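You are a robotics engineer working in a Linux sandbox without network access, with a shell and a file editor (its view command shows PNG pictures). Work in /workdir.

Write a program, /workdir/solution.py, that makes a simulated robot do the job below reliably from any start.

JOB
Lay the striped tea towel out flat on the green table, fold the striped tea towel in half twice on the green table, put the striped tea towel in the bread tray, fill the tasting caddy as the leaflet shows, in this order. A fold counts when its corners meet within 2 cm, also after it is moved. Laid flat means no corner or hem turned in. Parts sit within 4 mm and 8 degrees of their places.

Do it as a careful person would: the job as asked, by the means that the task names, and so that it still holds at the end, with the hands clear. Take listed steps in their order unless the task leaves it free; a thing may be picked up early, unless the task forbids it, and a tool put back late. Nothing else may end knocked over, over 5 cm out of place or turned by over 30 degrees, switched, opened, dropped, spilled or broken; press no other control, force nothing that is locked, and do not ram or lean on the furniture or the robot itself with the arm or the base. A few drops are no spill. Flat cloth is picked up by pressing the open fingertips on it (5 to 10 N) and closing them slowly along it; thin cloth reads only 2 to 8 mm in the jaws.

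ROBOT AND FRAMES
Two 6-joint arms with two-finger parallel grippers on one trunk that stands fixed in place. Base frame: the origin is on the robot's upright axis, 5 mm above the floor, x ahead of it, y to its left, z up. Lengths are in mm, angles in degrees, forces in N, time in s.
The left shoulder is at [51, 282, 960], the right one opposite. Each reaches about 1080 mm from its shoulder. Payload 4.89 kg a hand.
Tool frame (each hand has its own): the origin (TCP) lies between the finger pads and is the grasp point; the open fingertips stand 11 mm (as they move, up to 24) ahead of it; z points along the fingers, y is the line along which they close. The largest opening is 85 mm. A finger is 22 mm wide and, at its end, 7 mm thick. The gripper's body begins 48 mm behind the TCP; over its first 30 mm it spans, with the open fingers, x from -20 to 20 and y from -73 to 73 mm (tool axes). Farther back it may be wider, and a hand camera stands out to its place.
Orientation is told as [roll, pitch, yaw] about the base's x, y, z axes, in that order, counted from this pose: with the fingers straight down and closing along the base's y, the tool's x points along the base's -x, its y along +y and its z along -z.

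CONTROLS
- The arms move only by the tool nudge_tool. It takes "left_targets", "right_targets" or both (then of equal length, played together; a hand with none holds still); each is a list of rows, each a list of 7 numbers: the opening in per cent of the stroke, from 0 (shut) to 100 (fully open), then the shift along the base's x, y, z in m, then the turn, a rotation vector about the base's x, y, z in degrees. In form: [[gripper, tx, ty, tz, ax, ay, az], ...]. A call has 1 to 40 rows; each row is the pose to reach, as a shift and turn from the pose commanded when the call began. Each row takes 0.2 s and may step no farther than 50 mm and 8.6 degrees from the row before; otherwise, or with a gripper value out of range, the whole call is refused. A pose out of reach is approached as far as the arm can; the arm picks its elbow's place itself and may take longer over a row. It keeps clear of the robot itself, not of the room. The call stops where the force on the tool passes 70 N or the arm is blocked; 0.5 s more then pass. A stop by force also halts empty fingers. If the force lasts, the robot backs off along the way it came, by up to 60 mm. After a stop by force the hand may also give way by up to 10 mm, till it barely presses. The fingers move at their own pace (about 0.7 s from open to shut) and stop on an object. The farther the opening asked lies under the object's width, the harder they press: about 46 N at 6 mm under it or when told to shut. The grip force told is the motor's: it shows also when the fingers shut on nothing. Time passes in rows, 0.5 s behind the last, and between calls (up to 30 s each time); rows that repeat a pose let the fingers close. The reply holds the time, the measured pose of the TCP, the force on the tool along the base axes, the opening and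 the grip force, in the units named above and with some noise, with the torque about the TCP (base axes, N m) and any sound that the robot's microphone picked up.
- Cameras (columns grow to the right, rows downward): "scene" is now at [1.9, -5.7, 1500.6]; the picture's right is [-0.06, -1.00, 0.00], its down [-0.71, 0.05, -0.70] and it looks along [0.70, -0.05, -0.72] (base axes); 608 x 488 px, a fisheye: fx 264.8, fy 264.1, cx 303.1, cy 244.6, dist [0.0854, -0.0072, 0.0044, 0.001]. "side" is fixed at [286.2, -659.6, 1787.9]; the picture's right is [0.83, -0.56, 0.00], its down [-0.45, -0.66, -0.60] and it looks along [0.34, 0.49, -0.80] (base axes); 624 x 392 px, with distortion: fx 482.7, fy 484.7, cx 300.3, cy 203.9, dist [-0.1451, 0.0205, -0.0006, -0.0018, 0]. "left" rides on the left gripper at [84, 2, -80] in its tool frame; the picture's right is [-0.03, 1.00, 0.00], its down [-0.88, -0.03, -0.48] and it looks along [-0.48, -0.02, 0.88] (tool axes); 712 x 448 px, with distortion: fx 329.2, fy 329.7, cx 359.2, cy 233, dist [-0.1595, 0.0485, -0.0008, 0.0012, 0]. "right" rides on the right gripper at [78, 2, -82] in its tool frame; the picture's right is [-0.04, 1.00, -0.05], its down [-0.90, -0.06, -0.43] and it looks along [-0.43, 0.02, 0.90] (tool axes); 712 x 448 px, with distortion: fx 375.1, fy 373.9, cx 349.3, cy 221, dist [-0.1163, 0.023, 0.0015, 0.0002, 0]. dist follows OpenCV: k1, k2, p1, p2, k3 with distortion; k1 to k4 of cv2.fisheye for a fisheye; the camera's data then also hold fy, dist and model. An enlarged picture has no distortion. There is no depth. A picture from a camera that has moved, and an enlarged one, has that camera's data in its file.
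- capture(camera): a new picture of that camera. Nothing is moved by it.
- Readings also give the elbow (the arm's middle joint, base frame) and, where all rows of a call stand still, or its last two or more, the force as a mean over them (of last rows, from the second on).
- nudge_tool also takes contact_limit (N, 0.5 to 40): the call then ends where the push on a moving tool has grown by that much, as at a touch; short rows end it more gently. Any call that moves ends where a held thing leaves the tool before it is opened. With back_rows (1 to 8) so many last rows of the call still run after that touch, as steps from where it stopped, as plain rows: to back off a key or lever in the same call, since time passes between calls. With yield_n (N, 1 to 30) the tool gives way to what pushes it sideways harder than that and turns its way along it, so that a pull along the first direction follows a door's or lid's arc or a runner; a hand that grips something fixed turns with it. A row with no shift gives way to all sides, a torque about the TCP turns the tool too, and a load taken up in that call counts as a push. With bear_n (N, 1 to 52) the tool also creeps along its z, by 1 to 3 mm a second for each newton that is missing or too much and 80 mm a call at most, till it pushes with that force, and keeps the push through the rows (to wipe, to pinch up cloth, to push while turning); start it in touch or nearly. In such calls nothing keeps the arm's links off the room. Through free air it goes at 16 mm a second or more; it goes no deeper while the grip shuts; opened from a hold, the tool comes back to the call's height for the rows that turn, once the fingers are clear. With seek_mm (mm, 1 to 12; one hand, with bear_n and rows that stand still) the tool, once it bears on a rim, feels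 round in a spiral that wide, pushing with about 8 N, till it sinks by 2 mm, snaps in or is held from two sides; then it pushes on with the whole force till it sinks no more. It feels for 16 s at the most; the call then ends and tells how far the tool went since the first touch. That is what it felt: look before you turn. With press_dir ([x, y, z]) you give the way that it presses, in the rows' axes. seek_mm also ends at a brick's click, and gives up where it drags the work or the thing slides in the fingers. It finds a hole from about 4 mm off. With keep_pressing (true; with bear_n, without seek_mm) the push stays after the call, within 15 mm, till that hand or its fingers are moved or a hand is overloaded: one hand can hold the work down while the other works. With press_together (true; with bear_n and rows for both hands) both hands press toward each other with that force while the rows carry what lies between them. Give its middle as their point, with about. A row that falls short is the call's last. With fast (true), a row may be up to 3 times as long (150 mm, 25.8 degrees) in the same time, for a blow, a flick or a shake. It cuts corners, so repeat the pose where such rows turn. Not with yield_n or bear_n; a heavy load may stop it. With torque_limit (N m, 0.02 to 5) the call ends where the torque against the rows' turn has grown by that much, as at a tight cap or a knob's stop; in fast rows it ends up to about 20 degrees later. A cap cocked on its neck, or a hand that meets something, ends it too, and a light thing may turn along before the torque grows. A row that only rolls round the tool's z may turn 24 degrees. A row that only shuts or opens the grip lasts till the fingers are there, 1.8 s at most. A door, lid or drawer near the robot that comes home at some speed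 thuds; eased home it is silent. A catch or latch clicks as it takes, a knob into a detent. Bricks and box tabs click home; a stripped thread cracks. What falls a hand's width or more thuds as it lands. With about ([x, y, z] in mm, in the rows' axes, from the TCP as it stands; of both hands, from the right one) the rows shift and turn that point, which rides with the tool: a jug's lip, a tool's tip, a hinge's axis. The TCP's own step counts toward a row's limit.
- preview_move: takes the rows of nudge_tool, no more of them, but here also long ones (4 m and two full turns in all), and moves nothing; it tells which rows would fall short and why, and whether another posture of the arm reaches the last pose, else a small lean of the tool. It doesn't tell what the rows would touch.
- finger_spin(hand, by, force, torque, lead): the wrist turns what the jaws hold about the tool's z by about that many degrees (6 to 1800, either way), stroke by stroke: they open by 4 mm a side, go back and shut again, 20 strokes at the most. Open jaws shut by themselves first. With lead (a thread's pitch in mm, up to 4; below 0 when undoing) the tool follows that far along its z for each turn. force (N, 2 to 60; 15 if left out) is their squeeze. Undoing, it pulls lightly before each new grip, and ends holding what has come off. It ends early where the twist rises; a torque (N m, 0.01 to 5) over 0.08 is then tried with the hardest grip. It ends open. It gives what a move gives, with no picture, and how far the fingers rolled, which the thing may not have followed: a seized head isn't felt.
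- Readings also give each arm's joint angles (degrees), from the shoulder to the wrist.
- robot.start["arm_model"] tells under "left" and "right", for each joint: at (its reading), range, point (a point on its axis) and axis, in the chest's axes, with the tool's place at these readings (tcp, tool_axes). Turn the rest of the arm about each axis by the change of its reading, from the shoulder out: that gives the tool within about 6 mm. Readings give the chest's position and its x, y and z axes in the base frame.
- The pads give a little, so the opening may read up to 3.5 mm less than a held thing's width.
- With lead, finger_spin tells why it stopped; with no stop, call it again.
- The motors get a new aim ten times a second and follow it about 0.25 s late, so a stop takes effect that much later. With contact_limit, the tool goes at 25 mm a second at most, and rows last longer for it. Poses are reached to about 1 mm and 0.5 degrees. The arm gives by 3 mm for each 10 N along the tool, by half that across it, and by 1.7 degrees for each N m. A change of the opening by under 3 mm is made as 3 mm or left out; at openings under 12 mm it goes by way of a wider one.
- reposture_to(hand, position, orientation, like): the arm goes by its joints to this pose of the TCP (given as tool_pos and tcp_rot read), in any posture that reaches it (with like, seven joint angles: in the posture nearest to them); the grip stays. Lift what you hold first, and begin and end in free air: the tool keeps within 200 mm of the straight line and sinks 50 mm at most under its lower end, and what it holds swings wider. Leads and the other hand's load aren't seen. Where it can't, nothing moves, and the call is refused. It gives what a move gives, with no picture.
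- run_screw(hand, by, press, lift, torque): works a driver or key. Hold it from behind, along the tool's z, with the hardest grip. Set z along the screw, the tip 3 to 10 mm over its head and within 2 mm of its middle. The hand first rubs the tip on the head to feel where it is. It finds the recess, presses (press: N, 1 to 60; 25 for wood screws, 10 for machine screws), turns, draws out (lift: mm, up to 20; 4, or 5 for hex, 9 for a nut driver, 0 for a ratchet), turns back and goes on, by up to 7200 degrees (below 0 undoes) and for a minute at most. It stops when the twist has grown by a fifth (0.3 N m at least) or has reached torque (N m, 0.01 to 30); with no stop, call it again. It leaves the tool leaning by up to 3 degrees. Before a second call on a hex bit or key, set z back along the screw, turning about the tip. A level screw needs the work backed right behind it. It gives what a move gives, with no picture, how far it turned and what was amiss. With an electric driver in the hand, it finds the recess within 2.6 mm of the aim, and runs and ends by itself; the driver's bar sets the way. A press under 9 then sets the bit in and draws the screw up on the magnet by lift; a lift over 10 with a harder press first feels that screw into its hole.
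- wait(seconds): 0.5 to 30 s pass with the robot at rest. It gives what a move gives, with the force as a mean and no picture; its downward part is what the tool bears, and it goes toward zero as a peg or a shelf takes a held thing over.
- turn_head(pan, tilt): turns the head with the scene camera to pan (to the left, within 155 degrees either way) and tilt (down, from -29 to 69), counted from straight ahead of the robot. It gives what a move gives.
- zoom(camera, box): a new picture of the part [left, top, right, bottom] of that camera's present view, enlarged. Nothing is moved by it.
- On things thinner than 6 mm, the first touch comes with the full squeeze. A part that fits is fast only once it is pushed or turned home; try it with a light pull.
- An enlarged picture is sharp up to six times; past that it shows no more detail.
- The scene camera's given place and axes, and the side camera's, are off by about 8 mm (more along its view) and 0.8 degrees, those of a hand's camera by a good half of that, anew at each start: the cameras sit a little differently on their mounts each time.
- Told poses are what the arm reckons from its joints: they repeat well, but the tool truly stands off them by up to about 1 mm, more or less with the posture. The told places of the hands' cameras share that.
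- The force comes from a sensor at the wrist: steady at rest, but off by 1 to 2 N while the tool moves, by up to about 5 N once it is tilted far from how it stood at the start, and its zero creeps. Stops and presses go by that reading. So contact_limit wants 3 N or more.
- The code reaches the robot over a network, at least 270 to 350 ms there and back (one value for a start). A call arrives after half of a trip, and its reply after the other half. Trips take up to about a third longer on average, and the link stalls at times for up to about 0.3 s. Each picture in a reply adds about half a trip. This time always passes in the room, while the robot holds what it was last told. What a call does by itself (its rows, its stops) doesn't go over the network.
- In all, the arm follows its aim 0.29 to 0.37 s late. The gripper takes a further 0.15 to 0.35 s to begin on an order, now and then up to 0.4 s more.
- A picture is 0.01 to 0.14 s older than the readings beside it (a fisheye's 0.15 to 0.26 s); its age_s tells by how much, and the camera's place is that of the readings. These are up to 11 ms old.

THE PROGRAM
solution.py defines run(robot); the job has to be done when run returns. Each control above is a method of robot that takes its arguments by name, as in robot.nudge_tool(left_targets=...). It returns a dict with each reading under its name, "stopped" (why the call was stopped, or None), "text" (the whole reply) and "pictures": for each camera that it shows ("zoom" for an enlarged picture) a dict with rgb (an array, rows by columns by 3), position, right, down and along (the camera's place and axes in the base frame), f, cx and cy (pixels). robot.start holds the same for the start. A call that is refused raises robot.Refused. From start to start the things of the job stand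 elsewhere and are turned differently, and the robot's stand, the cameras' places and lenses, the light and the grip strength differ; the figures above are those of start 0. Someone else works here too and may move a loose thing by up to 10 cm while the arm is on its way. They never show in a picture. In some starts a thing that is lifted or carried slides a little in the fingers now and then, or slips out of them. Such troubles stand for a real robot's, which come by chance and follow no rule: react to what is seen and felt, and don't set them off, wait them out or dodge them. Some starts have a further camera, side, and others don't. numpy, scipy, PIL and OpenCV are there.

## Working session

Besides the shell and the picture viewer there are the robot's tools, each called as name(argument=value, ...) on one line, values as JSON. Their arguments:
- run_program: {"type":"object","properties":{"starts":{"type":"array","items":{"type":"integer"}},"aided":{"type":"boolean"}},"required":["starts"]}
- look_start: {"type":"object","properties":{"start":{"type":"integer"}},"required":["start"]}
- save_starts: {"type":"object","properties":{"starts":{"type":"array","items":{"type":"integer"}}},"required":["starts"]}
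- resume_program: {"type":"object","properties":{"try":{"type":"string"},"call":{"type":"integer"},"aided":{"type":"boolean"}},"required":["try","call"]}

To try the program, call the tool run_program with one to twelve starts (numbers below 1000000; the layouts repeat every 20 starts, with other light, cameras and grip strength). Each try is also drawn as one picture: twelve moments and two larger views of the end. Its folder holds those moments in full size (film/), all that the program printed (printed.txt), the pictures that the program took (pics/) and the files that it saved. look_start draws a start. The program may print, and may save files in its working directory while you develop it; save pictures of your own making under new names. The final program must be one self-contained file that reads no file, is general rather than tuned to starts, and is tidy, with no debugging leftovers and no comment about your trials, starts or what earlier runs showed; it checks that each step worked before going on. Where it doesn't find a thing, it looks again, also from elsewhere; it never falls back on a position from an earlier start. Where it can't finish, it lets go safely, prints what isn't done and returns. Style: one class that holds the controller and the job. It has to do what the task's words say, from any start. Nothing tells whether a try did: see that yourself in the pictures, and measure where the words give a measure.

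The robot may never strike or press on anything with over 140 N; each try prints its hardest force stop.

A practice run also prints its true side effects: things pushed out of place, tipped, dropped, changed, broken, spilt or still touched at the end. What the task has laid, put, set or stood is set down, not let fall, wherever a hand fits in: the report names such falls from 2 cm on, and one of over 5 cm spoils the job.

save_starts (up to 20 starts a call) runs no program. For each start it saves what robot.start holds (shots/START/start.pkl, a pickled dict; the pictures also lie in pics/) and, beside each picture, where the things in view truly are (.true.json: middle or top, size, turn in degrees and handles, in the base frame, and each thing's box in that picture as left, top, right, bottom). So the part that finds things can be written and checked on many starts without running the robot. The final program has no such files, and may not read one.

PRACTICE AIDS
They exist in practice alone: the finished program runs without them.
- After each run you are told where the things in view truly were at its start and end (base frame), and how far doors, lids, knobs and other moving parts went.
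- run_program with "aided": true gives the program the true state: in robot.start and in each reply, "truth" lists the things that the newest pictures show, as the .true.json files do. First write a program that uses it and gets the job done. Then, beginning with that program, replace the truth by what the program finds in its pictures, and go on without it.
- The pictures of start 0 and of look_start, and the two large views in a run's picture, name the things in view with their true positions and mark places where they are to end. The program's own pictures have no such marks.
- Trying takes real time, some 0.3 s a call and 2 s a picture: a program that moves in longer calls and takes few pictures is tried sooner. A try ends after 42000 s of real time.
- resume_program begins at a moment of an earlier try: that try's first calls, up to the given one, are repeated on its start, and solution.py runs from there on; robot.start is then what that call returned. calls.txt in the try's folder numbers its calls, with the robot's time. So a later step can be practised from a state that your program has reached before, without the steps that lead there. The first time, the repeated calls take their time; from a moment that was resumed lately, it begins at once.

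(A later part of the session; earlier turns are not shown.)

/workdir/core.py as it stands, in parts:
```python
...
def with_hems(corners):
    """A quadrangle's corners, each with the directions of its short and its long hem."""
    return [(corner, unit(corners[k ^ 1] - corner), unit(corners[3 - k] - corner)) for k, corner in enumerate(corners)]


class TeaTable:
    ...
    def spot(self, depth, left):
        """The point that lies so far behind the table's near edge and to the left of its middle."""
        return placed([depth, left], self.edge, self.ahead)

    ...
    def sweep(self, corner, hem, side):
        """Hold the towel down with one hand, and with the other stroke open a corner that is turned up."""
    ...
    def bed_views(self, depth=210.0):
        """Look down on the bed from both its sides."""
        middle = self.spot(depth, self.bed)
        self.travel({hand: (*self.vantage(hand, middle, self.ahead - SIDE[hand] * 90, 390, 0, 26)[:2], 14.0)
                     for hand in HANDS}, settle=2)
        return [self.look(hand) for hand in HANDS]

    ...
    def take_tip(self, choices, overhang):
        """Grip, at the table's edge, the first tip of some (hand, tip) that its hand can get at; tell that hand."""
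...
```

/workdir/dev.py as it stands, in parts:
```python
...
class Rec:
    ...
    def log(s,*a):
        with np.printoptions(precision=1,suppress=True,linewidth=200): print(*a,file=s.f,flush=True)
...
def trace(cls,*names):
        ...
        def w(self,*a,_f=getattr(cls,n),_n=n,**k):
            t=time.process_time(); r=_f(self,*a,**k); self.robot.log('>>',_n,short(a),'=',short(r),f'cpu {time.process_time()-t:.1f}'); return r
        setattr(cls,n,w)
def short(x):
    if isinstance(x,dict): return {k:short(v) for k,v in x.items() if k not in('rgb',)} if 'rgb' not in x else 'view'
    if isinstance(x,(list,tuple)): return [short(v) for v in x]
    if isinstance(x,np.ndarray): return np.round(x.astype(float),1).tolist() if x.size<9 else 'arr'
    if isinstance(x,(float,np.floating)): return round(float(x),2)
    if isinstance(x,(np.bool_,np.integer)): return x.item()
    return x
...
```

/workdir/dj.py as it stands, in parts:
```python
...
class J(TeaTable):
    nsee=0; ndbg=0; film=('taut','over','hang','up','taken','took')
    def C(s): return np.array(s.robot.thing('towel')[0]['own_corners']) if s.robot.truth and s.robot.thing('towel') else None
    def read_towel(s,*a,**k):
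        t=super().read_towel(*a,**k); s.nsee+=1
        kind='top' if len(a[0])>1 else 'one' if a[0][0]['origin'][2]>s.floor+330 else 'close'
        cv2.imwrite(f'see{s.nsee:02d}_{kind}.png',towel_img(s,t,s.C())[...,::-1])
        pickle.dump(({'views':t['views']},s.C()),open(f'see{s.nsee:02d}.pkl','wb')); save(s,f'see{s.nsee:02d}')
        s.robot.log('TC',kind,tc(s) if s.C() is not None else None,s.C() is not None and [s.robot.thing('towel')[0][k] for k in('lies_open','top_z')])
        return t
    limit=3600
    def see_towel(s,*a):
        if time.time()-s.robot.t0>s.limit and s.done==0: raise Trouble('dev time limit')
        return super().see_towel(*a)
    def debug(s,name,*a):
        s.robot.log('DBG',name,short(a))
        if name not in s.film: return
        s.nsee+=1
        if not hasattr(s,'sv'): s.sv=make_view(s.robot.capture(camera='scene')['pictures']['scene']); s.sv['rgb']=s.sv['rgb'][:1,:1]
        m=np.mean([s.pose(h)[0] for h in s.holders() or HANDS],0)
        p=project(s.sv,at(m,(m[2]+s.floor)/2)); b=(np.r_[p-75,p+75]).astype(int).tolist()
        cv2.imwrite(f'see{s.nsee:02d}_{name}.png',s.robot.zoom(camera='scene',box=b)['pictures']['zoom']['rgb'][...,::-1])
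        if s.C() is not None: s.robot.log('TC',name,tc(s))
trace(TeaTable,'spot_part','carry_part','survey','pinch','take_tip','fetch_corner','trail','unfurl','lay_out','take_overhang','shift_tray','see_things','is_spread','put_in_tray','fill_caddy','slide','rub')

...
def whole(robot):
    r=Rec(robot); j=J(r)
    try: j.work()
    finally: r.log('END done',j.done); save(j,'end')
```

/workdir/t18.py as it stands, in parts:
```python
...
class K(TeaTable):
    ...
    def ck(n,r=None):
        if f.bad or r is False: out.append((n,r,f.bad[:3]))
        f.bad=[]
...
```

```bash
cd /workdir; cat src/q_cloth.py src/s_fold.py
```

```text
    # ------------------------------------------------------------ handling cloth
    # A "hold" is the fingertips' x, y and height over the table, the yaw, and the lean as a plane vector.

    def waypoint(self, hold, opening):
        return self.fingertips(hold[:2], hold[2], attitude(hold[3], np.hypot(*hold[4:]), bearing(hold[4:])), opening)

    def hold(self, hand):
        """The hold that a hand has now."""
        position, axes = self.aim[hand]
        tip = position + tip_reach(self.opening[hand]) * axes[:, 2]
        height = position[2] - self.fingertips(tip, 0.0, axes, self.opening[hand])[0][2]
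        lean = np.degrees(np.arccos(min(-axes[2, 2], 1.0))) * unit(axes[:2, 2])
        return np.array([*tip[:2], height, self.wrist_yaw(hand, position, axes), *lean])

    def ease(self, holds, before, ground):
        """Lean the hands, near to what the holds wish, so that they reach and keep off each other and the things."""
        def leant(leans):
            return {hand: np.r_[holds[hand][:4], lean] for hand, lean in zip(holds, leans.reshape(-1, 2))}

        def faults(leans):
            poses = {hand: (*self.aim[hand], self.opening[hand]) for hand in HANDS}
            poses.update({hand: self.waypoint(hold, self.opening[hand]) for hand, hold in leant(leans).items()})
            balls = {hand: self.balls(hand, *poses[hand]) for hand in HANDS}
            short = [22 - ball_gap(*balls.values())]
            for hand in holds:
                bulk = balls[hand][balls[hand][:, 3] > 20]
                short += [2 * (14 - self.slack(hand, *poses[hand][:2])),
                          10 - (bulk[:, 2] - bulk[:, 3] - self.floor - ground[self.cell_of(bulk)]).min()]
            return np.r_[np.maximum(short, 0), 0.15 * (leans - wish), 0.15 * (leans - start)]

        wish, start = (np.concatenate([source[hand][4:] for hand in holds]) for source in (holds, before))
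        return leant(optimize.least_squares(faults, start + 0.1, xtol=1e-3, ftol=1e-3, max_nfev=25).x)

    def lead(self, tracks, **options):
        """Lead the fingertips through equally many holds, over what is in their way; tell whether they got there."""
        ground = cv2.dilate(self.relief(self.parts), disc(30 / CELL))
        ground[self.on_table(self.cells)[..., 0] < -45] = -500
        lowest = 1.25 * cv2.dilate(self.relief(self.parts), disc(18 / CELL))
        last = eased = {hand: self.hold(hand) for hand in tracks}
        paths = {hand: [] for hand in tracks}
        for holds in zip(*tracks.values()):
            change = {hand: np.asarray(hold) - last[hand] for hand, hold in zip(tracks, holds)}
            count = 1 + int(max(max(np.linalg.norm(c[:3]) / 80, abs(c[3]) / 15) for c in change.values()))
            for left in range(count, 0, -1):
                clear = {}
                for hand in tracks:
                    step = change[hand] / count
                    last = {**last, hand: last[hand] + step}
                    near = last[hand][:2] + np.linspace(-1, left > 1, 17)[:, None] * step[:2]
                    clear[hand] = np.r_[last[hand][:2], max(last[hand][2], *lowest[self.cell_of(near)]), last[hand][3:]]
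                eased = self.ease(clear, eased, ground)
                for hand in tracks:
                    paths[hand].append(self.waypoint(eased[hand], self.opening[hand]))
        return self.move(paths, **options) and self.arrived({hand: path[-1] for hand, path in paths.items()})

    def pinch_choices(self, hand, place, yaw, strict, room):
        """The holds in which a hand can pinch at a place, as (cost, hold, balls), the best first."""
        choices = []
        for spin, lean in itertools.product(range(-180, 180, 15), (0, 12, -12, 22, -22, 30, -30, -38)):
            pose = self.fingertips(place, 2.0, attitude(yaw + spin, lean, yaw + spin), PINCH)
            turned = self.wrist_yaw(hand, *pose[:2])
            if self.slack(hand, pose[0] + 50 * UP, pose[1]) > 8 and abs(turned - self.straight(hand, *pose[:2])) < 155:
                balls = self.balls(hand, *pose)
                free = self.clearance(room, balls)
                if free > 2:
                    cost = strict * abs(wrap(spin, 180)) + 0.05 * abs(spin) + 0.7 * abs(lean) + 3 * max(12 - free, 0)
                    choices.append((cost, np.array([*place, 0.0, turned, *lean * heading(turned)]), balls))
        return sorted(choices, key=lambda choice: choice[0])

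    def plan_pinch(self, spots, hands=HANDS, strict=0.3):
        """Hands and holds, in the order of one or two (place, yaw) spots, for pinching there; or None."""
        room, plans = self.room_map(self.relief(self.parts)), []
        for order in itertools.permutations(hands, len(spots)):
            crossed = -sum(SIDE[hand] * self.on_table(place)[1] for hand, (place, _) in zip(order, spots))
            if crossed > 60 and len(spots) > 1:
                continue
            choices = [self.pinch_choices(hand, *spot, strict, room) for hand, spot in zip(order, spots)]
            if len(spots) == 1:
                other = OTHER[order[0]]
                pose = (*self.aim[other], 0.0) if self.has_cloth(other) else self.rest(other)
                choices.append([(0.0, None, self.balls(other, *pose))])
            for pick in sorted(itertools.product(*choices), key=lambda p: p[0][0] + p[1][0]):
                if ball_gap(pick[0][2], pick[1][2]) > 16:
                    plans.append((pick[0][0] + pick[1][0] + 0.2 * crossed,
                                  {hand: choice[1] for hand, choice in zip(order, pick)}))
                    break
        return min(plans, key=lambda plan: plan[0], default=(0, None))[1]

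    def has_cloth(self, hand):
        return self.opening[hand] == 0 and self.gap(hand) > 0.45

    def pinch(self, holds, opening):
        """From above, press the open fingertips on the cloth and close them slowly; tell whether all have hold of it."""
        paths = {hand: [self.waypoint(raised(hold, height), opening) for height in (50, 13)]
                 for hand, hold in holds.items()}
        self.move(paths, speed=120)
        if not self.arrived({hand: path[-1] for hand, path in paths.items()}):
            return False
        openings = [opening] * 7 + [*np.arange(opening, 14, -7.5), 0.0, 0.0]
        self.play({hand: [(*self.aim[hand], width) for width in openings] for hand in holds}, **PRESS)
        return all(self.has_cloth(hand) for hand in holds)

    def let_go(self, hands, opening=PINCH):
        """Open the fingers and draw them out of the cloth."""
        holds = {hand: self.hold(hand) for hand in hands}
        self.move({hand: [self.waypoint(hold, opening)] for hand, hold in holds.items()}, settle=2)
        self.lead({hand: [hold + [*-share * hold[4:], height, 0, 0, 0] for share, height in ((0.8, 14), (1, 90))]
                   for hand, hold in holds.items()}, speed=80)

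    def hover(self, holds):
        """Bring open hands over their holds; a hand with nothing to do rests."""
        goals = {hand: self.rest(hand) for hand in HANDS if not self.has_cloth(hand)}
        for hand, hold in holds.items():
            goals[hand] = self.waypoint(hold + [-10, 35 * SIDE[hand], 125, 0, 0, 0], PINCH)
        self.travel(goals, settle=1)

    def holders(self):
        return [hand for hand in HANDS if self.has_cloth(hand)]

    def take_overhang(self, lefts, facing=-90):
        """Grip cloth that stands over the table's near edge by its faces, which leaves no crease."""
        def lower_tip(hand, depth, height, opening):
            axes = attitude(self.ahead + SIDE[hand] * facing, EDGE_LEAN, self.ahead)
            upward = axes[:, 1] * np.sign(axes[2, 1])
            tip = at(self.spot(depth, lefts[hand]), self.floor + height)
            return tip + opening / 2 * upward - tip_reach(opening) * axes[:, 2], axes, opening

        def through(*stages, **options):
            return self.move({hand: [lower_tip(hand, *stage) for stage in stages] for hand in lefts}, **options)

        if not self.travel({hand: lower_tip(hand, -45, 40, 76.0) for hand in lefts}):
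            return False
        through((-45, -36, 76.0), (-16, -36, 76.0), speed=120)
        through((-4, -36, 76.0), speed=25, contact_limit=4)
        through((-4, 4, 76.0), speed=60)
        through(*[(-3, 9, opening) for opening in (66.0, 56.0, 46.0, 36.0, 26.0, 16.0, 0.0)], settle=2)
        return all(self.has_cloth(hand) for hand in lefts)

    def carry_line(self, holds, *stages, **options):
        """Lead hands as one through stages of (middle, height, turn from the holds, lean); tell whether all hold on."""
        middle = np.mean([hold[:2] for hold in holds.values()], axis=0)
        self.lead({hand: [np.array([*placed(hold[:2] - middle, place, spin), height, hold[3] + spin, *lean])
                          for place, height, spin, lean in stages] for hand, hold in holds.items()}, **options)
        return len(self.holders()) == len(holds)

    def poise(self, places, openings):
        """Bring both hands' fingertips just over places on the cloth; tell whether they got there."""
        holds = {hand: np.array([*places[hand], 13, self.hold(hand)[3], 0, 0]) for hand in HANDS}
        self.move({hand: [(None, None, openings.get(hand, 0.0))] for hand in HANDS})
        return self.lead({hand: [raised(hold, 50), hold] for hand, hold in holds.items()}, speed=180)

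    def lift_off(self):
        self.move({hand: [(self.aim[hand][0] + 40 * UP, None, None), (self.aim[hand][0] + 60 * UP, None, 14.0)]
                   for hand in HANDS}, speed=120)

    def rub(self, strokes):
        """Press both hands' shut fingers on the cloth and draw it along strokes of equally many points."""
        if self.poise({hand: stroke[0] for hand, stroke in strokes.items()}, {}):
            legs = np.linalg.norm(np.diff(list(strokes.values()), axis=1), axis=-1).max(axis=0)
            rows = {hand: [stroke[0]] * 5 for hand, stroke in strokes.items()}
            for (k, leg), hand in itertools.product(enumerate(legs), strokes):
                rows[hand] += list(np.linspace(*strokes[hand][k:k + 2], 3 + int(leg / max(6, legs.sum() / 28))))
            self.play({hand: [(self.aim[hand][0] + at(point - points[0], 0), self.aim[hand][1], 0.0) for point in points]
                       for hand, points in rows.items()}, **PRESS)
        self.lift_off()

    def sweep(self, corner, hem, side):
        """Hold the towel down with one hand, and with the other stroke open a corner that is turned up."""
        hand, holder = HANDS if hem @ heading(self.ahead + 90) < 0 else HANDS[::-1]
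        inward = unit(hem + side)
        if self.poise({hand: corner + 75 * inward, holder: corner + 190 * hem + 70 * side}, {holder: 24.0}):
            self.move({holder: [(None, None, None)]}, settle=7, keep_pressing=True, **PRESS)
            self.lead({hand: [np.r_[corner + way * inward, 5, self.hold(hand)[3:]] for way in (75, -10)]}, speed=40)
        self.lift_off()

    def slide(self, hand, middle, yaw, goal, spin, opening=85.0):
        """Press a hand's open fingertips on the towel, and slide and turn it; a hand that holds it goes along."""
        if not self.travel({hand: self.fingertips(middle, 16, attitude(yaw), opening)}):
            return False
        for _ in range(3):
            self.move({hand: [(None, None, None)]}, settle=6, **PRESS)
            if self.force(hand)[2] > 6.5:
                break
        shift = at(goal - middle, 0.0)
        paths = {other: [(self.aim[other][0] + shift, None, None)] for other in self.holders()}
        position, axes = self.aim[hand]
        self.move({**paths, hand: [(position + shift - len(paths) * UP, turn(spin * UP) @ axes, None)]},
                  speed=50, **({} if paths else PRESS))
        self.move({hand: [(self.aim[hand][0] + 60 * UP, None, None)]}, speed=120)
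        return True

    def slide_towel(self, middle, direction, goal, spin):
        """Slide and turn the towel with the left hand's fingertips, set in a line along a direction."""
        outward = self.outward("left", middle)
        self.travel({"right": self.rest("right")})
        self.slide("left", middle, wrap(direction + 90 + spin / 2 - outward, 180) + outward - spin / 2, goal, spin)

    # ------------------------------------------------------------ folding

    def halve(self, towel, corners, layers):
        """Lift the towel by its middle line, so that the halves hang together, and draw them onto the table."""
        crease = unit(corners[0] + corners[3] - corners[1] - corners[2])
        holds = self.plan_pinch([(hem_point(towel, corners.mean(axis=0), way) - 22 * way, bearing(-way))
                                 for way in (crease, -crease)], strict=3)
        if not holds:
            return
        self.hover(holds)
        if self.bare_cells([self.look("left")], cloth_points(towel, 8)[None, ::20], NAP)[0].mean() > 0.05:
            return
        lacking = holds
        for attempt in range(3):
            self.pinch(lacking, PINCH + 10 * (layers - 1) + 5 * attempt)
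            self.debug("pinched", [self.gap(hand) for hand in HANDS])
            lacking = {hand: holds[hand] for hand in holds if not self.has_cloth(hand) or self.gap(hand) < 1.8 * layers - 0.9}
            if not lacking:
                break
        left, right = holds["left"][:2], holds["right"][:2]
        middle, spin = (left + right) / 2, wrap(self.ahead + 90 - bearing(left - right))
        hang, before, back = dist(corners[0], corners[3]) / 2, self.spot(-45, self.bed), -heading(self.ahead)
        up = [(middle + share * (before - middle), hang + 50, share * spin, 0 * back) for share in np.linspace(0, 1, 5)]
        down = [(self.spot(depth, self.bed), height, spin, lean * back)
                for depth, height, lean in ((40, 45, 16), (hang, 22, 40), (hang + 30, 4, 40))]
        if (len(self.holders()) == 2 and self.carry_line(holds, up[0], speed=80, settle=1) and self.debug("up") is None
                and self.carry_line(holds, *up[1:], (before, 70, spin, 0 * back), speed=110, settle=2)
                and self.carry_line(holds, *down, speed=90, settle=1)):
            self.let_go(HANDS, 22.0)
        self.put_down()

    def fold(self, towel, layers):
        """Halve the towel's longer side; tell how it lies then and by how much its outline is too large for that."""
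        for _ in range(3):
            corners, area = np.roll(self.corners_of(towel), layers - 1, axis=0), towel["mask"].sum()
            self.halve(towel, corners, layers)
            towel = self.see_towel(130.0)
            if towel["mask"].sum() < 0.85 * area:
                break
        excess = side_lengths(self.corners_of(towel)) - side_lengths(corners).mean(axis=1, keepdims=True) * [[0.5], [1]]
        self.debug("folded", excess.ravel(), side_lengths(corners).ravel())
        return towel, max(2 * abs(excess[0]).max(), abs(excess[1, 0]))

    # ------------------------------------------------------------ into the tray

    def take_packet(self, towel):
        """Turn the folded towel's open short side to the robot, slide it over the edge and grip all its layers."""
        corners = self.corners_of(towel)
        long = bearing(corners[3] + corners[0] - corners[2] - corners[1])
        self.slide_towel(corners.mean(axis=0), long, self.spot(125, self.bed), wrap(self.ahead - long))
        for _ in range(3):
            corners = self.corners_of(self.haul_in(self.see_towel(130.0)))
            middle, long = corners.mean(axis=0), bearing(corners[3] + corners[2] - corners[0] - corners[1])
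            length = side_lengths(corners)[0].mean()
            self.slide_towel(middle, long, self.spot(length / 2 - OVERHANG - 2, self.bed), wrap(self.ahead - long))
            if self.take_overhang({"left": self.bed}):
                return length
            self.let_go(["left"])
        raise Trouble("the folded towel could not be gripped")

    def put_in_tray(self, towel):
        """Let the folded towel hang beyond the tray and draw it in over the far rim; tell whether it lies inside."""
        length = self.take_packet(towel)
        self.debug("taken")
        holds, hang, ahead = {"left": self.hold("left")}, length - 22, heading(self.ahead)
        start = holds["left"][:2]
        self.carry_line(holds, (start + 60 * ahead, 100, 0, EDGE_LEAN * ahead),
                        (start + 100 * ahead, hang + 60, 0, 25 * ahead), speed=80, settle=1)
        for last in (False, True):
            middle, angle, room, _ = self.tray
            spin = wrap(angle - self.ahead, 180)
            way = heading(self.ahead + spin)
            rim = middle + (room / 2 - 5) * way
            self.carry_line(holds, (rim + 45 * way, hang + 60, spin, 25 * way), speed=100, settle=2)
            if last or not self.things_moved([self.look("left")]):
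                break
            self.travel({"right": self.vantage("right", self.spot(200, self.bed + 90), self.ahead + 90, 400, 8, 32)})
            self.tray = find_tray(self.look("right"), self.floor, middle - 330, middle + 330) or self.tray
            self.travel({"right": self.rest("right")})
        self.carry_line(holds, (rim + 45 * way, hang + 4, spin, 25 * way), speed=100, settle=1)
        self.debug("hang")
        end = min(room - 46, (room + length) / 2 - 15)
        self.carry_line(holds, *[(rim - inside * way, height, spin, EDGE_LEAN * way) for inside, height in
                                 ((0.25 * hang, 0.8 * hang), (0.7 * hang, 0.35 * hang + 10), (end, 22))], speed=70, settle=1)
        self.let_go(["left"], 18.0)
        return self.lies_in_tray(towel["mask"].sum())

    def lies_in_tray(self, area):
        """Whether white cloth of about this area shows inside the tray's rim, and none on it."""
        middle = self.tray[0]
        self.swing("left", self.vantage("left", middle, self.outward("left", middle), 400, 12, 12), settle=1)
        view = self.look("left")
        image, seen = sample(view, at(self.cells, self.floor + TRAY_HEIGHT))
        tint = shades(image) - view["table"]
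        white = seen & ~is_wood(tint) & ~is_table(tint)
        tray = self.covers(*self.tray)
        inside, outside = (CELL ** 2 * white[part].sum() for part in (tray, grow(tray, 20 / CELL) & ~tray & self.top))
        self.debug("tray", inside / area, outside / area)
        return inside > 0.45 * area and outside < 0.1 * area

    # ------------------------------------------------------------ the caddy

    def see_caddy(self):
        """Look down on the caddy, note where it and the parts stand, and tell the view."""
        for yaw, height in ((0, 310), (40, 340), (-40, 360), (70, 380)):
            middle = self.caddy[:2]
            self.swing("right", self.vantage("right", middle, self.outward("right", middle) + yaw, height, 10), settle=2)
            view = self.look("right")
            fit, clarity = fit_caddy(view, self.floor, self.caddy)
            self.debug("caddy", fit - self.caddy, clarity)
            if clarity < CADDY_CLARITY or dist(fit[:2], middle) > 3:
                fit = next(iter(self.caddies([view], middle - 230, middle + 230)), None)
            if fit is not None:
                self.caddy = fit
                self.note_parts([view], middle - 260, middle + 260)
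                for part in self.parts:
                    if part["foot"]:
                        self.centre(part, view)
                return view
        raise Trouble("the caddy was not found")

    def fill_caddy(self):
        """Stand the pots in the row away from the labels, then each jar by the label of its colour."""
        view = self.see_caddy()
        (*_, facing, _), kinds = read_labels(view, self.floor, self.caddy)
        for _ in range(18):
            sockets = placed(SOCKETS * self.caddy[3], self.caddy[:2], facing + wrap(self.caddy[2] - facing, 180))
            loose, empty = self.parts, []
            for kind, socket in zip(kinds, sockets):
                others = [part for part in loose if part["kind"] != kind or dist(part["place"], socket) > 3.5]
                if len(others) == len(loose):
                    empty.append((kind, socket))
                loose = others
            self.debug("fill", kinds, [min(dist(p["place"], s) for s in sockets) for p in self.parts])
            if not empty:
                return
            kind, socket = empty[0]
            part = min((p for p in loose if p["kind"] == kind), key=lambda p: dist(p["place"], socket), default=None)
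            if part is None or not self.carry_part(part, socket, SOCKET_FLOOR * self.scale):
                self.see_things()
            self.see_caddy()
        raise Trouble("not all the parts sit in the caddy")

    # ------------------------------------------------------------ the job

    def stow_towel(self):
        """Lay the towel flat, fold it twice and put it in the tray, beginning again where a step fails."""
        for tolerance in (26, 30, 36):
            self.done = 0
            towel = self.lay_flat()
            self.done = 1
            for layers in (1, 2):
                towel, error = self.fold(towel, layers)
                if error > tolerance:
                    break
            else:
                self.done = 2
                if self.put_in_tray(towel):
                    self.done = 3
                    return
        raise Trouble("the towel does not come to lie as it should")

    def withdraw(self):
        """Set down what is held and take both hands clear."""
        self.put_down()
        for hand in HANDS:
            if self.holds_part(hand):
                self.move({hand: [(self.aim[hand][0] - 150 * UP, None, None)]}, speed=25, contact_limit=5)
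                self.release_part(hand)
        self.travel({hand: self.rest(hand) for hand in HANDS})

    def work(self):
        """Do the whole job, or say what is left of it."""
        try:
            self.survey()
            self.make_room()
            self.stow_towel()
            self.fill_caddy()
        except (Trouble, self.robot.Refused) as trouble:
            print(f"Stopped, since {trouble}. Not done: {'; '.join(STEPS[self.done:])}.")
        finally:
            self.withdraw()


def run(robot):
    TeaTable(robot).work()
```

```bash
cd /workdir; cat src/r_towel.py
```

```text
    # ------------------------------------------------------------ making room

    def lane(self):
        """How far to the left the caddy ends, and the tray begins and ends."""
        left = self.on_table(self.cells)[..., 1]
        return left[self.under_caddy()].max(), left[self.covers(*self.tray)].min(), left[self.covers(*self.tray)].max()

    def plan_bed(self):
        """Choose the strip of table between tray and caddy on which the towel is to lie: its middle and depth."""
        caddy, tray, _ = self.lane()
        self.bed = max((tray + caddy) / 2, min(tray - TOWEL_WIDTH / 2 - 30, caddy + TOWEL_WIDTH / 2 + 90))
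        depth, left = np.moveaxis(self.on_table(self.cells), -1, 0)
        strip = (abs(left - self.bed) < TOWEL_WIDTH / 2 + 10) & (depth > 100)
        self.bed_depth = depth[strip & ((self.leaflet > 0) | ~self.top)].min()

    def shift_tray(self):
        """Where the bed is too narrow, draw the tray a little to the left by its rim; tell whether that was done."""
        caddy, tray, end = self.lane()
        shift = min(TOWEL_WIDTH + 80 - (tray - caddy), self.breadth / 2 + 5 - end, self.tray_leeway)
        if shift < 10:
            return False
        middle, angle, *sides = self.tray
        way, axes = heading(self.ahead + 90), attitude(self.ahead)
        rim = middle + way / np.max(2 * abs(placed(way, 0.0, -angle)) / sides)
        self.swing("left", self.fingertips(rim - 55 * way, 130, axes, 0.0), settle=1)
        if not self.things_moved([self.look("left")]):
            self.tray_leeway -= shift
            if self.move({"left": [self.fingertips(rim - 55 * way, height, axes, 0.0) for height in (45, 16)]}):
                self.move({"left": [self.fingertips(rim + (shift - back) * way, 16, axes, 0.0) for back in (24, 24, 34)]},
                          speed=50)
        return True

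    def clear_bed(self, towel):
        """Set aside the parts that stand where the towel is to be spread; tell whether there were any."""
        heap = np.zeros(self.top.shape)
        heap[self.cell_of(cloth_points(towel, 12))] = 45
        left = self.on_table(self.cells)[..., 1]
        usable = (shrink(self.top, 36 / CELL) & (left < self.bed)
                  & (np.linalg.norm(self.cells - self.arm["right"]["base"][:2], axis=-1) < 900))
        moved = False
        for part in sorted(self.parts, key=lambda p: abs(self.on_table(p["place"])[1] - self.bed)):
            aside = abs(left - self.bed) - TOWEL_WIDTH / 2 - (95 if part["kind"] == "pot" else 70)
            room = self.room_map(np.maximum(self.relief([p for p in self.parts if p is not part]), heap))[0]
            merit = np.where(usable & (room > 34), np.minimum(room, 48) - 0.01 * room + np.minimum(aside, 15), -1e3)
            goal = np.unravel_index(merit.argmax(), merit.shape)
            now = aside[self.cell_of(part["place"])]
            if now < 0 and merit[goal] > -500 and aside[goal] > now + 14:
                moved = True
                if not self.carry_part(part, self.cells[goal], extra=heap):
                    break
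        return moved

    def make_room(self):
        """Move aside what leaves the towel too little room, and look at the things again after that."""
        for _ in range(6):
            self.plan_bed()
            if not (self.shift_tray() or self.clear_bed(self.read_towel(self.bed_views()))):
                return
            self.see_things()

    # ------------------------------------------------------------ seeing the towel

    def bed_views(self, depth=210.0):
        """Look down on the bed from both its sides."""
        middle = self.spot(depth, self.bed)
        self.travel({hand: (*self.vantage(hand, middle, self.ahead - SIDE[hand] * 90, 390, 0, 26)[:2], 14.0)
                     for hand in HANDS}, settle=2)
        return [self.look(hand) for hand in HANDS]

    def read_towel(self, views):
        """The towel as 1 mm maps of its cloth, its stripes and their parallax, and the tips of its outline."""
        low = self.spot(240, self.bed) - 330
        points = grid(low, low + 659.5)
        bare, covered = self.bare_cells(views, points, NAP)
        free = (self.top & ~grow(self.relief(self.parts) > 0, 1))[self.cell_of(points)]
        images, seen = zip(*(sample(view, at(points, self.floor + NAP)) for view in views))
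        reds = [is_red(shades(image) - view["table"]) for image, view in zip(images, views)]
        red = np.average(reds, axis=0, weights=np.array(seen) + 1e-3)
        pieces = blobs(grow(shrink(covered & ~bare & free, 3), 3), 3000)
        mask = max(pieces, key=lambda piece: red[piece].sum(), default=red < 0)
        mask = ndimage.binary_fill_holes(mask | stripe_hull(mask, red > 0.6, self.on_table(points)[..., 0]))
        red = (red * mask).astype(np.float32)
        return {"low": low, "mask": mask, "red": red, "parallax": (reds[0] ^ reds[-1]) & mask, "views": views,
                "tips": read_tips(mask, red, low) if pieces else []}

    def see_towel(self, depth=210.0):
        """Look at the towel with both hands, and make room again if things have been moved."""
        views = self.bed_views(depth)
        if self.things_moved(views):
            self.see_things()
            self.make_room()
            views = self.bed_views(depth)
        for elsewhere in (100.0, 320.0, None):
            towel = self.read_towel(views)
            if towel["red"].sum() > 1000:
                return towel
            if elsewhere is None:
                raise Trouble("the towel was not found")
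            views = self.bed_views(elsewhere)

    def corners_of(self, towel):
        """The corners of the towel's outline: near left, near right, far right, far left."""
        corners = towel["low"] + quadrangle(towel["mask"])
        return np.array(sorted(corners, key=lambda p: (bearing(p - corners.mean(axis=0)) - self.ahead - 90) % 360))

    # ------------------------------------------------------------ laying the towel flat

    def abreast(self, hand, depth, height, span, lean=(0.0, 0.0)):
        """The hold of one of two hands that are side by side over the bed; they lean ahead and toward each other."""
        return np.array([*self.spot(depth, self.bed + SIDE[hand] * span / 2), height, self.ahead + self.facing[hand],
                         *placed([lean[0], -SIDE[hand] * lean[1]], 0.0, self.ahead)])

    def draw(self, *stages, **options):
        """Lead the hands that hold the cloth through stages, as abreast takes them; tell whether they kept it."""
        hands = self.holders()
        if hands:
            self.lead({hand: [self.abreast(hand, *stage) for stage in stages] for hand in hands}, **options)
        return bool(hands) and self.holders() == hands

    def lift_abreast(self, by_hem):
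        """Lift the towel with both hands and bring them side by side, turned for a hem or for a ridge between them."""
        self.facing = {hand: by_hem * wrap(self.twist[hand] - SIDE[hand] * 80) for hand in HANDS}
        tracks = {hand: [raised(self.hold(hand), max(120 - self.hold(hand)[2], 0))] for hand in HANDS}
        middle, line = (tracks["left"][0] + tracks["right"][0])[:2] / 2, (tracks["left"][0] - tracks["right"][0])[:2]
        for share, hand in itertools.product(np.linspace(0.25, 1, 4), HANDS):
            span = min(np.linalg.norm(line), WIDEST) - 25
            hold = tracks[hand][0] + share * (self.abreast(hand, 70, HIGH, span, (0, 40)) - tracks[hand][0])
            hold[:2] = (middle + share * (self.spot(70, self.bed) - middle)
                        + SIDE[hand] * span / 2 * heading(bearing(line) + share * wrap(self.ahead + 90 - bearing(line))))
            tracks[hand].append(hold)
        self.lead(tracks, speed=180, settle=2)

    def stretch(self):
        """Draw the hands apart until the cloth is taut, though not along a whole diagonal; tell their distance."""
        if len(self.holders()) < 2 or not self.draw((70, HIGH, WIDEST, (0, 40)), speed=15, contact_limit=3.5):
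            return 0.0
        span = dist(*(self.hold(hand)[:2] for hand in HANDS)) - 8
        self.debug("taut", span, [self.gap(hand) for hand in HANDS], self.twist)
        return span

    def pull_over_edge(self, span, depth, height):
        """Let the towel hang before the table and draw it on over the edge, which smooths it, up to a depth."""
        return (self.draw(*[(*stage, span, (0, 40)) for stage in ((70, HIGH), (-70, HIGH - 30), (-60, 150))], speed=160)
                and self.draw((30, 110, min(span, 370), (0, 35)), (depth - 30, 70, min(span, 330), (0, 30)),
                              (depth, height, min(span, 300), (0, 25)), speed=120))

    def trail(self, hand):
        """Let the towel hang from one hand and lower it away from the robot, so that its lowest corner trails."""
        self.facing[hand] = -SIDE[hand] * 90
        self.lead({hand: [raised(self.hold(hand), 200) + [*80 * heading(self.ahead), 0, 0, 0, 0]]}, speed=150)
        return (self.draw((100, 520, 0), (20, 520, -70), speed=160, settle=4) and self.debug("hang") is None
                and self.draw((340, 170, 240, (0, 25)), speed=120))

    def lay_out(self, left, right):
        """Take the near hem by its faces, turn the towel over and draw it on over the table's edge.

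        The edge scrapes open the corners that are turned under.
        """
        along, width = unit(left - right), max(dist(left, right), TOWEL_WIDTH - 10)
        self.rub({hand: [corner - 90 * across(along) - SIDE[hand] * 50 * along,
                         *(self.spot(90 - overhang, self.bed + SIDE[hand] * (width / 2 - 50)) for overhang in (70, 23))]
                  for hand, corner in zip(HANDS, (left, right))})
        self.debug("over")
        span = width - 80
        up, down = ([(depth, height, span, (lean, 0)) for depth, height, lean in stages] for stages in (
            [(60, 70, 45), (130, 290, 25), (70, HIGH, 0)],
            [(-70, HIGH - 30, 0), (-50, 90, 0), (40, 45, -16), (290, 35, -35), (300, 8, -35)]))
        self.facing = {hand: -SIDE[hand] * 90 for hand in HANDS}
        if not self.take_overhang({hand: self.bed + SIDE[hand] * span / 2 for hand in HANDS}):
            self.let_go(HANDS)
        elif self.draw(*up, speed=130, settle=3) and self.debug("hang") is None and self.draw(*down, speed=130, settle=1):
            self.let_go(HANDS, 22.0)
        self.put_down()

    def haul_in(self, towel):
        """Slide the towel farther onto the table if it hangs over the edge; tell how it lies then."""
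        depth, left = self.on_table(cloth_points(towel)).T
        shift = min(min(self.bed_depth + 8, TOWEL_LENGTH + 20) - depth.max(), 130)
        row = left[abs(depth - 100) < 10]
        if depth.min() > 3 or shift < 8 or len(row) < 20 * 170:
            return towel
        self.rub({hand: [self.spot(100 + way, row.mean() + SIDE[hand] * 70) for way in (0, shift)] for hand in HANDS})
        return self.see_towel()

    def near_hem(self, towel):
        """The left and the right corner of a short hem that lies open toward the robot, or None."""
        depth = self.on_table(grid(towel["low"], towel["low"] + 659.5))[..., 0]
        end = towel["mask"] & (depth < depth[towel["mask"]].min(initial=999) + 150)
        if end.sum() < 20000:
            return None
        left, right = self.corners_of({**towel, "mask": blobs(end)[0]})[:2]
        along, inward = unit(right - left), across(unit(right - left))
        outside, inside = (along_line(towel, "mask", left + way * inward, right + way * inward)[1].mean() for way in (-14, 14))
        red = along_line(towel, "red", left + 30 * inward - 8 * along, right + 30 * inward + 8 * along)[1]
        stripes = ndimage.label(ndimage.uniform_filter1d(red, 5) > 0.3)[1]
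        self.debug("hem?", dist(left, right), inward @ heading(self.ahead), outside, inside, stripes)
        is_open = (0.8 < dist(left, right) / TOWEL_WIDTH < 1.15 and inward @ heading(self.ahead) > 0.8
                   and outside < 0.08 and inside > 0.75 and stripes in (5, 6))
        return (left, right) if is_open else None

    def tip_slide(self, hand, tip, overhang):
        """The slide that brings a tip over the table's edge, and where along that; None if the hand has no room."""
        spot = tip["point"] + (overhang + 19) * heading(tip["inward"])
        spin = np.clip(wrap(self.ahead - tip["inward"]), -50, 50)
        yaw = self.ahead - SIDE[hand] * 90 - spin
        left = np.clip(self.on_table(spot)[1], self.bed - 110, self.bed + 110)
        goal = self.spot(-overhang, left) + (overhang + 19) * heading(tip["inward"] + spin)
        other = self.balls(OTHER[hand], *self.aim[OTHER[hand]], 0.0)
        poses = [self.fingertips(spot, height, attitude(yaw + turned), 24.0) for height in (2, 130) for turned in (0, spin)]
        if (self.slack(hand, *poses[0][:2]) < 8
                or self.clearance(self.room_map(self.relief(self.parts)), self.balls(hand, *poses[0])) < 2
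                or self.holders() and min(ball_gap(self.balls(hand, *pose), other) for pose in poses) < 12):
            return None
        return (spot, yaw, goal, spin, 24.0), left

    def take_tip(self, choices, overhang):
        """Grip, at the table's edge, the first tip of some (hand, tip) that its hand can get at; tell that hand."""
        for hand, tip in choices:
            plan = self.tip_slide(hand, tip, overhang)
            if plan:
                if not self.holders():
                    self.travel({OTHER[hand]: self.rest(OTHER[hand])})
                self.twist[hand] = SIDE[hand] * 90 - np.copysign(90, wrap(tip["short"] - tip["inward"]))
                return hand if self.slide(hand, *plan[0]) and self.take_overhang({hand: plan[1]}, 90) else None
        return None

    def fetch_corner(self, hand, beside):
        """Let the free hand take the clearest corner, by choice the one beside the held one; tell whether it has.

        It takes none where a whole hem lies open.
        """
        held = self.hold(OTHER[hand])[:2]

        def merit(tip):
            if not beside:
                return tip["likeness"] - self.on_table(tip["point"])[0] / 250
            return (tip["likeness"] + 0.2 * unit(held - tip["point"]) @ heading(tip["short"])
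                    - min(abs(dist(held, tip["point"]) - 245), 90) / 600)

        for overhang in (TIP_OVERHANG, TIP_OVERHANG + 8, TIP_OVERHANG + 20):
            over = self.vantage(hand, self.spot(110, self.bed + SIDE[hand] * 30), self.ahead, 390, 0, 10)
            self.travel({hand: (*over[:2], 24.0)}, settle=2)
            towel = self.read_towel([self.look(hand)])
            tips = [tip for tip in sorted(towel["tips"], key=merit, reverse=True)
                    if (held - tip["point"]) @ heading(self.ahead) > 100 and abs(wrap(tip["inward"] - self.ahead)) < 75]
            if not tips or not self.holders() or self.near_hem(towel):
                return False
            if self.take_tip([(hand, tip) for tip in tips], overhang):
                return True
        return False

    def put_down(self):
        """Lower whatever cloth is held onto the bed and let it go."""
        hands = self.holders()
        if any(self.hold(hand)[2] > 30 or self.on_table(self.hold(hand))[0] < 0 for hand in hands):
            if len(hands) == 1:
                self.travel({OTHER[hands[0]]: self.rest(OTHER[hands[0]])})
            span = min(dist(*(self.hold(hand)[:2] for hand in HANDS)), 200) * (len(hands) - 1)
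            self.draw((80, HIGH, span), (300, 20, span), speed=150)
        if hands:
            self.let_go(hands)

    def unfurl(self, towel, overhang):
        """Work from any tip to the corners of a short hem, and lay the towel down with the other one in front.

        Hung from one hand, the towel's lowest point is a corner. Spread between two hands, further
        corners hang free. The hand with the fewer layers in it keeps its hold.
        """
        tips = sorted(towel["tips"], key=lambda tip: abs(wrap(tip["inward"] - self.ahead)) / 150 - tip["likeness"])
        first = self.take_tip([(HANDS[int(self.on_table(tip["point"])[1] < self.bed)], tip) for tip in tips], overhang)
        if first and self.trail(first):
            free = OTHER[first]
            for turns in range(6):
                if not self.fetch_corner(free, turns > 0) or len(self.holders()) < 2:
                    break
                self.lift_abreast(turns > 0 and dist(*(self.hold(hand)[:2] for hand in HANDS)) < TOWEL_WIDTH - 10)
                span = self.stretch()
                depth, height = (300, 60) if span > TOWEL_WIDTH else (min(self.bed_depth - 35, TOWEL_LENGTH - 10), 15)
                if not span or not self.pull_over_edge(span, depth, height):
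                    break
                if self.gap(free) < self.gap(OTHER[free]) + 0.6:
                    free = OTHER[free]
                if span > TOWEL_WIDTH:
                    self.lead({free: [self.abreast(free, 320, 20, 160, (0, 25))]}, speed=100)
                self.let_go([free])
        self.put_down()

    def square(self, towel):
        """Centre the spread towel on the bed and tug it along its shorter diagonal until it is smooth and square."""
        for attempt in range(4):
            corners = self.corners_of(towel)
            off, middle, length = skew(corners), corners.mean(axis=0), side_lengths(corners)[0].mean()
            if attempt and abs(off) < 0.8:
                break
            goal = self.spot(min(length / 2 + 20, self.bed_depth / 2 + 5), self.bed)
            spin = wrap(self.ahead - bearing(corners[2:].mean(axis=0) - middle) + off / 2)
            ends = corners[[3, 1] if off < 0 else [0, 2]] - middle
            stretch = min((5 if attempt else 12) + 4 * abs(off), 32)
            self.rub({hand: [middle + end - 70 * unit(end),
                             *(placed(end + (way - 70) * unit(end), goal, spin) for way in (0, stretch / 2))]
                      for hand, end in zip(HANDS, ends)})
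            towel = self.see_towel()
        return towel

    def is_spread(self, towel, leeway):
        """Whether the towel lies lengthways, smooth and with all of its size."""
        lengths, widths = side_lengths(self.corners_of(towel))
        bump = cv2.blur(towel["parallax"].astype(np.float32), (15, 95)).max()
        self.debug("spread?", lengths, widths, skew(self.corners_of(towel)), bump, leeway)
        return (min(lengths) > (1 - 0.07 * leeway) * TOWEL_LENGTH and min(widths) > (1 - 0.08 * leeway) * TOWEL_WIDTH
                and bump < 0.45 * leeway)

    def corner_fault(self, towel, corner, hem, side):
        """How far a corner is turned in or curled up, as 1 where that begins to matter."""
        strip = grid((-30, 5), (30, 45)) @ [hem, side] + corner
        free = (self.top & ~grow(self.relief(self.parts) > 0, 1))[self.cell_of(strip)]
        reach = np.array([np.cumprod((free & ~self.bare_cells([view], strip, NAP)[0])[:, ::-1], axis=1).sum(axis=1)
                          for view in towel["views"]])
        parallax = np.percentile(np.ptp(reach, axis=0) * (reach.min(axis=0) > 5), 85)
        missing = np.linalg.norm(cloth_points(towel) - corner, axis=1).min()
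        self.debug("corner", missing, parallax)
        return max(missing / 12, parallax / 16)

    def open_corners(self, towel, corners):
        """Stroke those of some (corner, hem, side) outward that do not lie flat; tell how the towel lies then."""
        faulty = [corner for corner in corners if self.corner_fault(towel, *corner) > 1]
        for corner in faulty:
            self.sweep(*corner)
        return self.see_towel() if faulty else towel

    def lay_flat(self):
        """Spread the towel on the bed and tell how it lies. Curled corners lie flattest with the curl downward."""
        turns = vain = 0
        for attempt in range(16):
            towel = self.haul_in(self.see_towel())
            if self.is_spread(towel, 1.4):
                towel = self.square(towel)
                towel = self.open_corners(towel, with_hems(self.corners_of(towel)))
                leeway, vain = 1 + 0.1 * max(turns - 2, 0), 0
                faults = [self.corner_fault(towel, *corner) for corner in with_hems(self.corners_of(towel))]
                if self.is_spread(towel, leeway) and max(faults) < leeway:
                    return towel
                turns += 1
            elif self.near_hem(towel):
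                left, right = self.near_hem(towel)
                corners = np.array([left, right, right + across(right - left), left + across(right - left)])
                towel = self.open_corners(towel, with_hems(corners)[:2])
            hem = self.near_hem(towel)
            if hem and vain < 2:
                self.lay_out(*hem)
                vain += 1
            else:
                self.unfurl(towel, TIP_OVERHANG + 8 * (attempt % 3))
                vain = 0
        raise Trouble("the towel does not lie flat")

    def debug(self, *a):
        pass
```

```bash
cd /workdir; python3 dev.py; python3 -m pyflakes core.py 2>&1 | head; cat fake.py; cat t18.py; nproc; free -g | head -2; df -h /workdir | tail -1; du -sh runs
```

```text
python3.13: No module named pyflakes
"""kinematic stand-in for the robot: checks rows, reach, arm gap"""
from dj import *
class Fake:
    class Refused(Exception): pass
    truth=None; n=0
    def __init__(s,quiet=False): s.start=pickle.load(open('/workdir/shots/0/start.pkl','rb')); s.quiet=quiet; s.t=0; s.bad=[]
    def log(s,*a): pass
    def nudge_tool(s,**kw):
        j=s.j; out={'stopped':None,'text':''}; P={h:(*j.aim[h],j.opening[h]) for h in HANDS}; worst=[1e3,1e3,0,0]
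        hs=[h for h in HANDS if h+'_targets' in kw]
        for k in range(len(kw[hs[0]+'_targets'])):
            for h in hs:
                r=np.array(kw[h+'_targets'][k]); new=(j.aim[h][0]+r[1:4]*1000,turn(r[4:])@j.aim[h][1],r[0]*.85)
                assert dist(new[0],P[h][0])<=50 and np.linalg.norm(turn_between(P[h][1],new[1]))<=8.6
                P[h]=new; worst[0]=min(worst[0],j.slack(h,*new[:2])); worst[2]=max(worst[2],abs(j.wrist_yaw(h,*new[:2])-j.straight(h,*new[:2]))); worst[3]=max(worst[3],np.degrees(np.arccos(min(1,-new[1][2,2]))))
            worst[1]=min(worst[1],ball_gap(*(j.balls(h,*P[h]) for h in HANDS))); s.t+=.2
            if kw.get('contact_limit') and len(hs)==2 and dist(*(P[h][0]+24*P[h][1][:,2] for h in HANDS))>s.D: out['stopped']='taut'; break
        for h in hs:
            out[h+'_tool_pos']=P[h][0]; out[h+'_tcp_rot']=Rotation.from_matrix(P[h][1]@FINGERS_DOWN).as_euler('xyz',degrees=True); out[h+'_wrist_force']=[0,0,kw.get('bear_n',0)]; out[h+'_finger_gap']=max(P[h][2],3)
        if worst[0]<2 or worst[1]<5 or worst[2]>170: s.bad.append((s.n,np.round(worst).tolist()))
        if not s.quiet: print(s.n,k+1,np.round(worst),[P[h][0].round().tolist() for h in hs])
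        s.n+=1
        return out
def fake(run,name,quiet=False,cls=TeaTable):
    f=Fake(quiet); j=cls(f); f.j=j; f.D=300; return restore(j,run,name,False)
from fake import *
np.set_printoptions(precision=0,suppress=True,linewidth=200)
class K(TeaTable):
    def look(s,*a): return None
    def things_moved(s,v): return False
for run in sorted(os.listdir('runs')):
    if not run.startswith('039'): continue
    j=fake(run,'see03',True,K); f=j.robot; j.plan_bed(); out=[]
    def ck(n,r=None):
        if f.bad or r is False: out.append((n,r,f.bad[:3]))
        f.bad=[]
    def take(h,d,l,inw,sh): return j.take_tip(h,{'point':j.spot(d,j.bed+l),'inward':j.ahead+inw,'short':j.ahead+inw+sh})
    view=lambda h: j.travel({h:(*j.vantage(h, j.spot(110, j.bed + SIDE[h] * 30), j.ahead, 390, 0, 10)[:2],24.)})
    t0=time.time()
    for A,sh,d in (('left',45,200),('right',45,30),('left',-45,30)):
        B=OTHER[A]; f.t=0; j.bed_views(); j.travel({B:j.rest(B)}); ck('take',take(A,60,0,40,45)); ck('trail',j.trail(A)); view(B); ck('view')
        ck('fetch',take(B,d,SIDE[A]*(d*.48-45),-30,sh)); j.lift_abreast(False); ck('lift'); f.D=450; s=j.stretch(); ck('pull',j.pull_over_edge(s,300,60)); j.lead({A:[j.abreast(A,320,20,160,(0,25))]})
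        j.let_go([A]); view(A); ck('view2'); ck('fetch2',take(A,80,SIDE[B]*87,SIDE[A]*20,SIDE[B]*45)); j.lift_abreast(True); ck('lift2'); f.D=245; s=j.stretch()
        ck('pull2',j.pull_over_edge(s,min(j.bed_depth-35,405),15)); out.append([j.hold(h)[3:] for h in HANDS]); j.put_down(); ck('down')
    j.bed_views(); j.lay_out(j.spot(40,j.bed+140),j.spot(20,j.bed-140)); ck('lay')
    print(run,round(j.bed),round(time.time()-t0),round(f.t),out)
2
               total        used        free      shared  buff/cache   available
Mem:               3           0           3           0           0           3
/dev/vda        252G  8.0G   74G  10% /
6.5G	runs
```

```bash
cd /workdir; cat > lint.py <<'E'
import ast,builtins,sys,symtable,re
f=sys.argv[1] if len(sys.argv)>1 else 'core.py'
src=open(f).read(); t=ast.parse(src); st=symtable.symtable(src,f,'exec')
g={s.get_name() for s in st.get_symbols() if s.is_assigned() or s.is_imported() or s.is_namespace()}
used=set()
def walk(s):
    for y in s.get_symbols():
        if y.is_global() and y.is_referenced():
            used.add(y.get_name())
            if y.get_name() not in g and not hasattr(builtins,y.get_name()): print('undefined',y.get_name(),s.get_name())
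        if s.get_type()=='function' and y.is_local() and not y.is_referenced() and y.get_name() not in('_','self','.0') and not any(y.get_name() in c.get_identifiers() for c in s.get_children()): print('unused local',y.get_name(),s.get_name())
    for c in s.get_children(): walk(c)
walk(st); print('unused globals',g-used)
cls=[n for n in t.body if isinstance(n,ast.ClassDef) and n.name=='TeaTable'][0]
meth={n.name:n for n in cls.body if isinstance(n,ast.FunctionDef)}
fun={n.name:n for n in t.body if isinstance(n,ast.FunctionDef)}
att={n.attr for n in ast.walk(cls) if isinstance(n,ast.Attribute) and isinstance(n.value,ast.Name) and n.value.id=='self' and isinstance(n.ctx,ast.Store)}
ld={n.attr for n in ast.walk(cls) if isinstance(n,ast.Attribute) and isinstance(n.value,ast.Name) and n.value.id=='self' and isinstance(n.ctx,ast.Load)}
print('missing',ld-att-set(meth),'unused',(att|set(meth))-ld)
for n in ast.walk(t):
    if isinstance(n,ast.Call) and not any(isinstance(a,ast.Starred) for a in n.args):
        d=None
        if isinstance(n.func,ast.Attribute) and isinstance(n.func.value,ast.Name) and n.func.value.id=='self': d=meth.get(n.func.attr); o=1
        elif isinstance(n.func,ast.Name): d=fun.get(n.func.id); o=0
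        if d:
            a=d.args; k=len(n.args)+len([x for x in n.keywords if x.arg in [y.arg for y in a.args]])
            if k<len(a.args)-o-len(a.defaults) or (len(n.args)>len(a.args)-o and not a.vararg): print('args',d.name,n.lineno)
print('long',[i+1 for i,l in enumerate(src.split('\n')) if len(l)>125])
E
python3 lint.py
python3 - <<'E'
s=open('/workdir/t18.py').read()
s=s.replace("j.take_tip(h,{'point':j.spot(d,j.bed+l),'inward':j.ahead+inw,'short':j.ahead+inw+sh})","bool(j.take_tip([(h,{'point':j.spot(d,j.bed+l),'inward':j.ahead+inw,'short':j.ahead+inw+sh})],35))")
s=s.replace("    print(run,","""    c=np.array([j.spot(d,j.bed+l) for d,l in((20,143),(20,-143),(425,-143),(425,143))])
    for k,x in enumerate(with_hems(c)): j.bed_views(); j.sweep(*x); ck(f'sweep{k}')
    print(run,""")
open('/workdir/t18.py','w').write(s)
E
time python3 t18.py
```

```text
unused local errors crossings
unused local moved crossings
unused local least blobs
unused local vote find_parts
unused local first play
unused local settle move
unused local shift move
unused local position unmasked
unused local axes unmasked
unused local sphere unmasked
unused local side unmasked
unused local low caddies
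unused local high caddies
unused local side see_things
unused local depth see_things
unused local yaw see_things
unused local height see_things
unused local heights room_map
unused local others spot_part
unused local source genexpr
unused local strict plan_pinch
unused local room plan_pinch
unused local openings pinch
unused local hold pinch
unused local opening let_go
unused local stages through
unused local stages carry_line
unused local middle carry_line
unused local places poise
unused local openings poise
unused local middle bed_views
unused local stages draw
unused local by_hem lift_abreast
unused local along lay_out
unused local stretch square
unused local free corner_fault
unused local a debug
unused local middle halve
unused globals {'run'}
missing set() unused {'work', '__init__'}
long [1475, 1658]
039_start40 -33 10 192 [[array([ 98.,   4., -29.]), array([-102.,    6.,   16.])], [array([-82.,   4., -29.]), array([-102.,    6.,   16.])], [array([ 98.,   4., -29.]), array([78.,  6., 16.])]]
039_start41 -27 9 191 [[array([102.,   1., -28.]), array([-98.,   9.,  30.])], [array([-78.,   1., -28.]), array([-98.,   9.,  30.])], [array([102.,   1., -28.]), array([82.,  9., 30.])]]
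039_start42 -49 9 192 [[array([ 99.,   5., -29.]), array([-101.,    4.,   29.])], [array([-81.,   5., -29.]), array([-101.,    4.,   29.])], [array([ 99.,   5., -29.]), array([79.,  5., 25.])]]
039_start43 -9 9 192 [[array([ 99.,   6., -29.]), array([-101.,    9.,   30.])], [array([-81.,   6., -29.]), array([-101.,    9.,   30.])], [array([ 99.,   6., -29.]), array([79., 11., 23.])]]
039_start44 -35 8 194 [[array([ 95.,   1., -25.]), array([-105.,    2.,   28.])], [array([-85.,   1., -25.]), array([-105.,    2.,   28.])], [array([ 95.,   1., -25.]), array([75.,  2., 25.])], ('sweep3', None, [(183, [0.0, 119.0, 85.0, 27.0])])]
039_start47 -48 9 193 [[array([ 95.,  13., -32.]), array([-105.,    2.,   28.])], [array([-85.,  13., -32.]), array([-105.,    2.,   28.])], [array([ 95.,  13., -32.]), array([75.,  2., 26.])]]
real	0m54.235s
user	0m53.162s
sys	0m1.260s
```

```bash
cd /workdir; python3 - <<'E'
s=open('dev.py').read()
s=s.replace("self.robot.log('>>',_n,short(a),'=',","self.robot.log('>>',_n,str(short(a))[:420],'=',")
open('dev.py','w').write(s)
s=open('dj.py').read()
s=s.replace("'slide','rub')","'slide','rub','sweep','square','halve')").replace("limit=3600","limit=4200")
open('dj.py','w').write(s)
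E
cat > solution.py <<'E'
import sys; sys.path.insert(0,"/workdir")
from dj import *
def run(robot): whole(robot)
E
cp -r src src_050; python3 -c "import solution"
```

```text
(no output)
```

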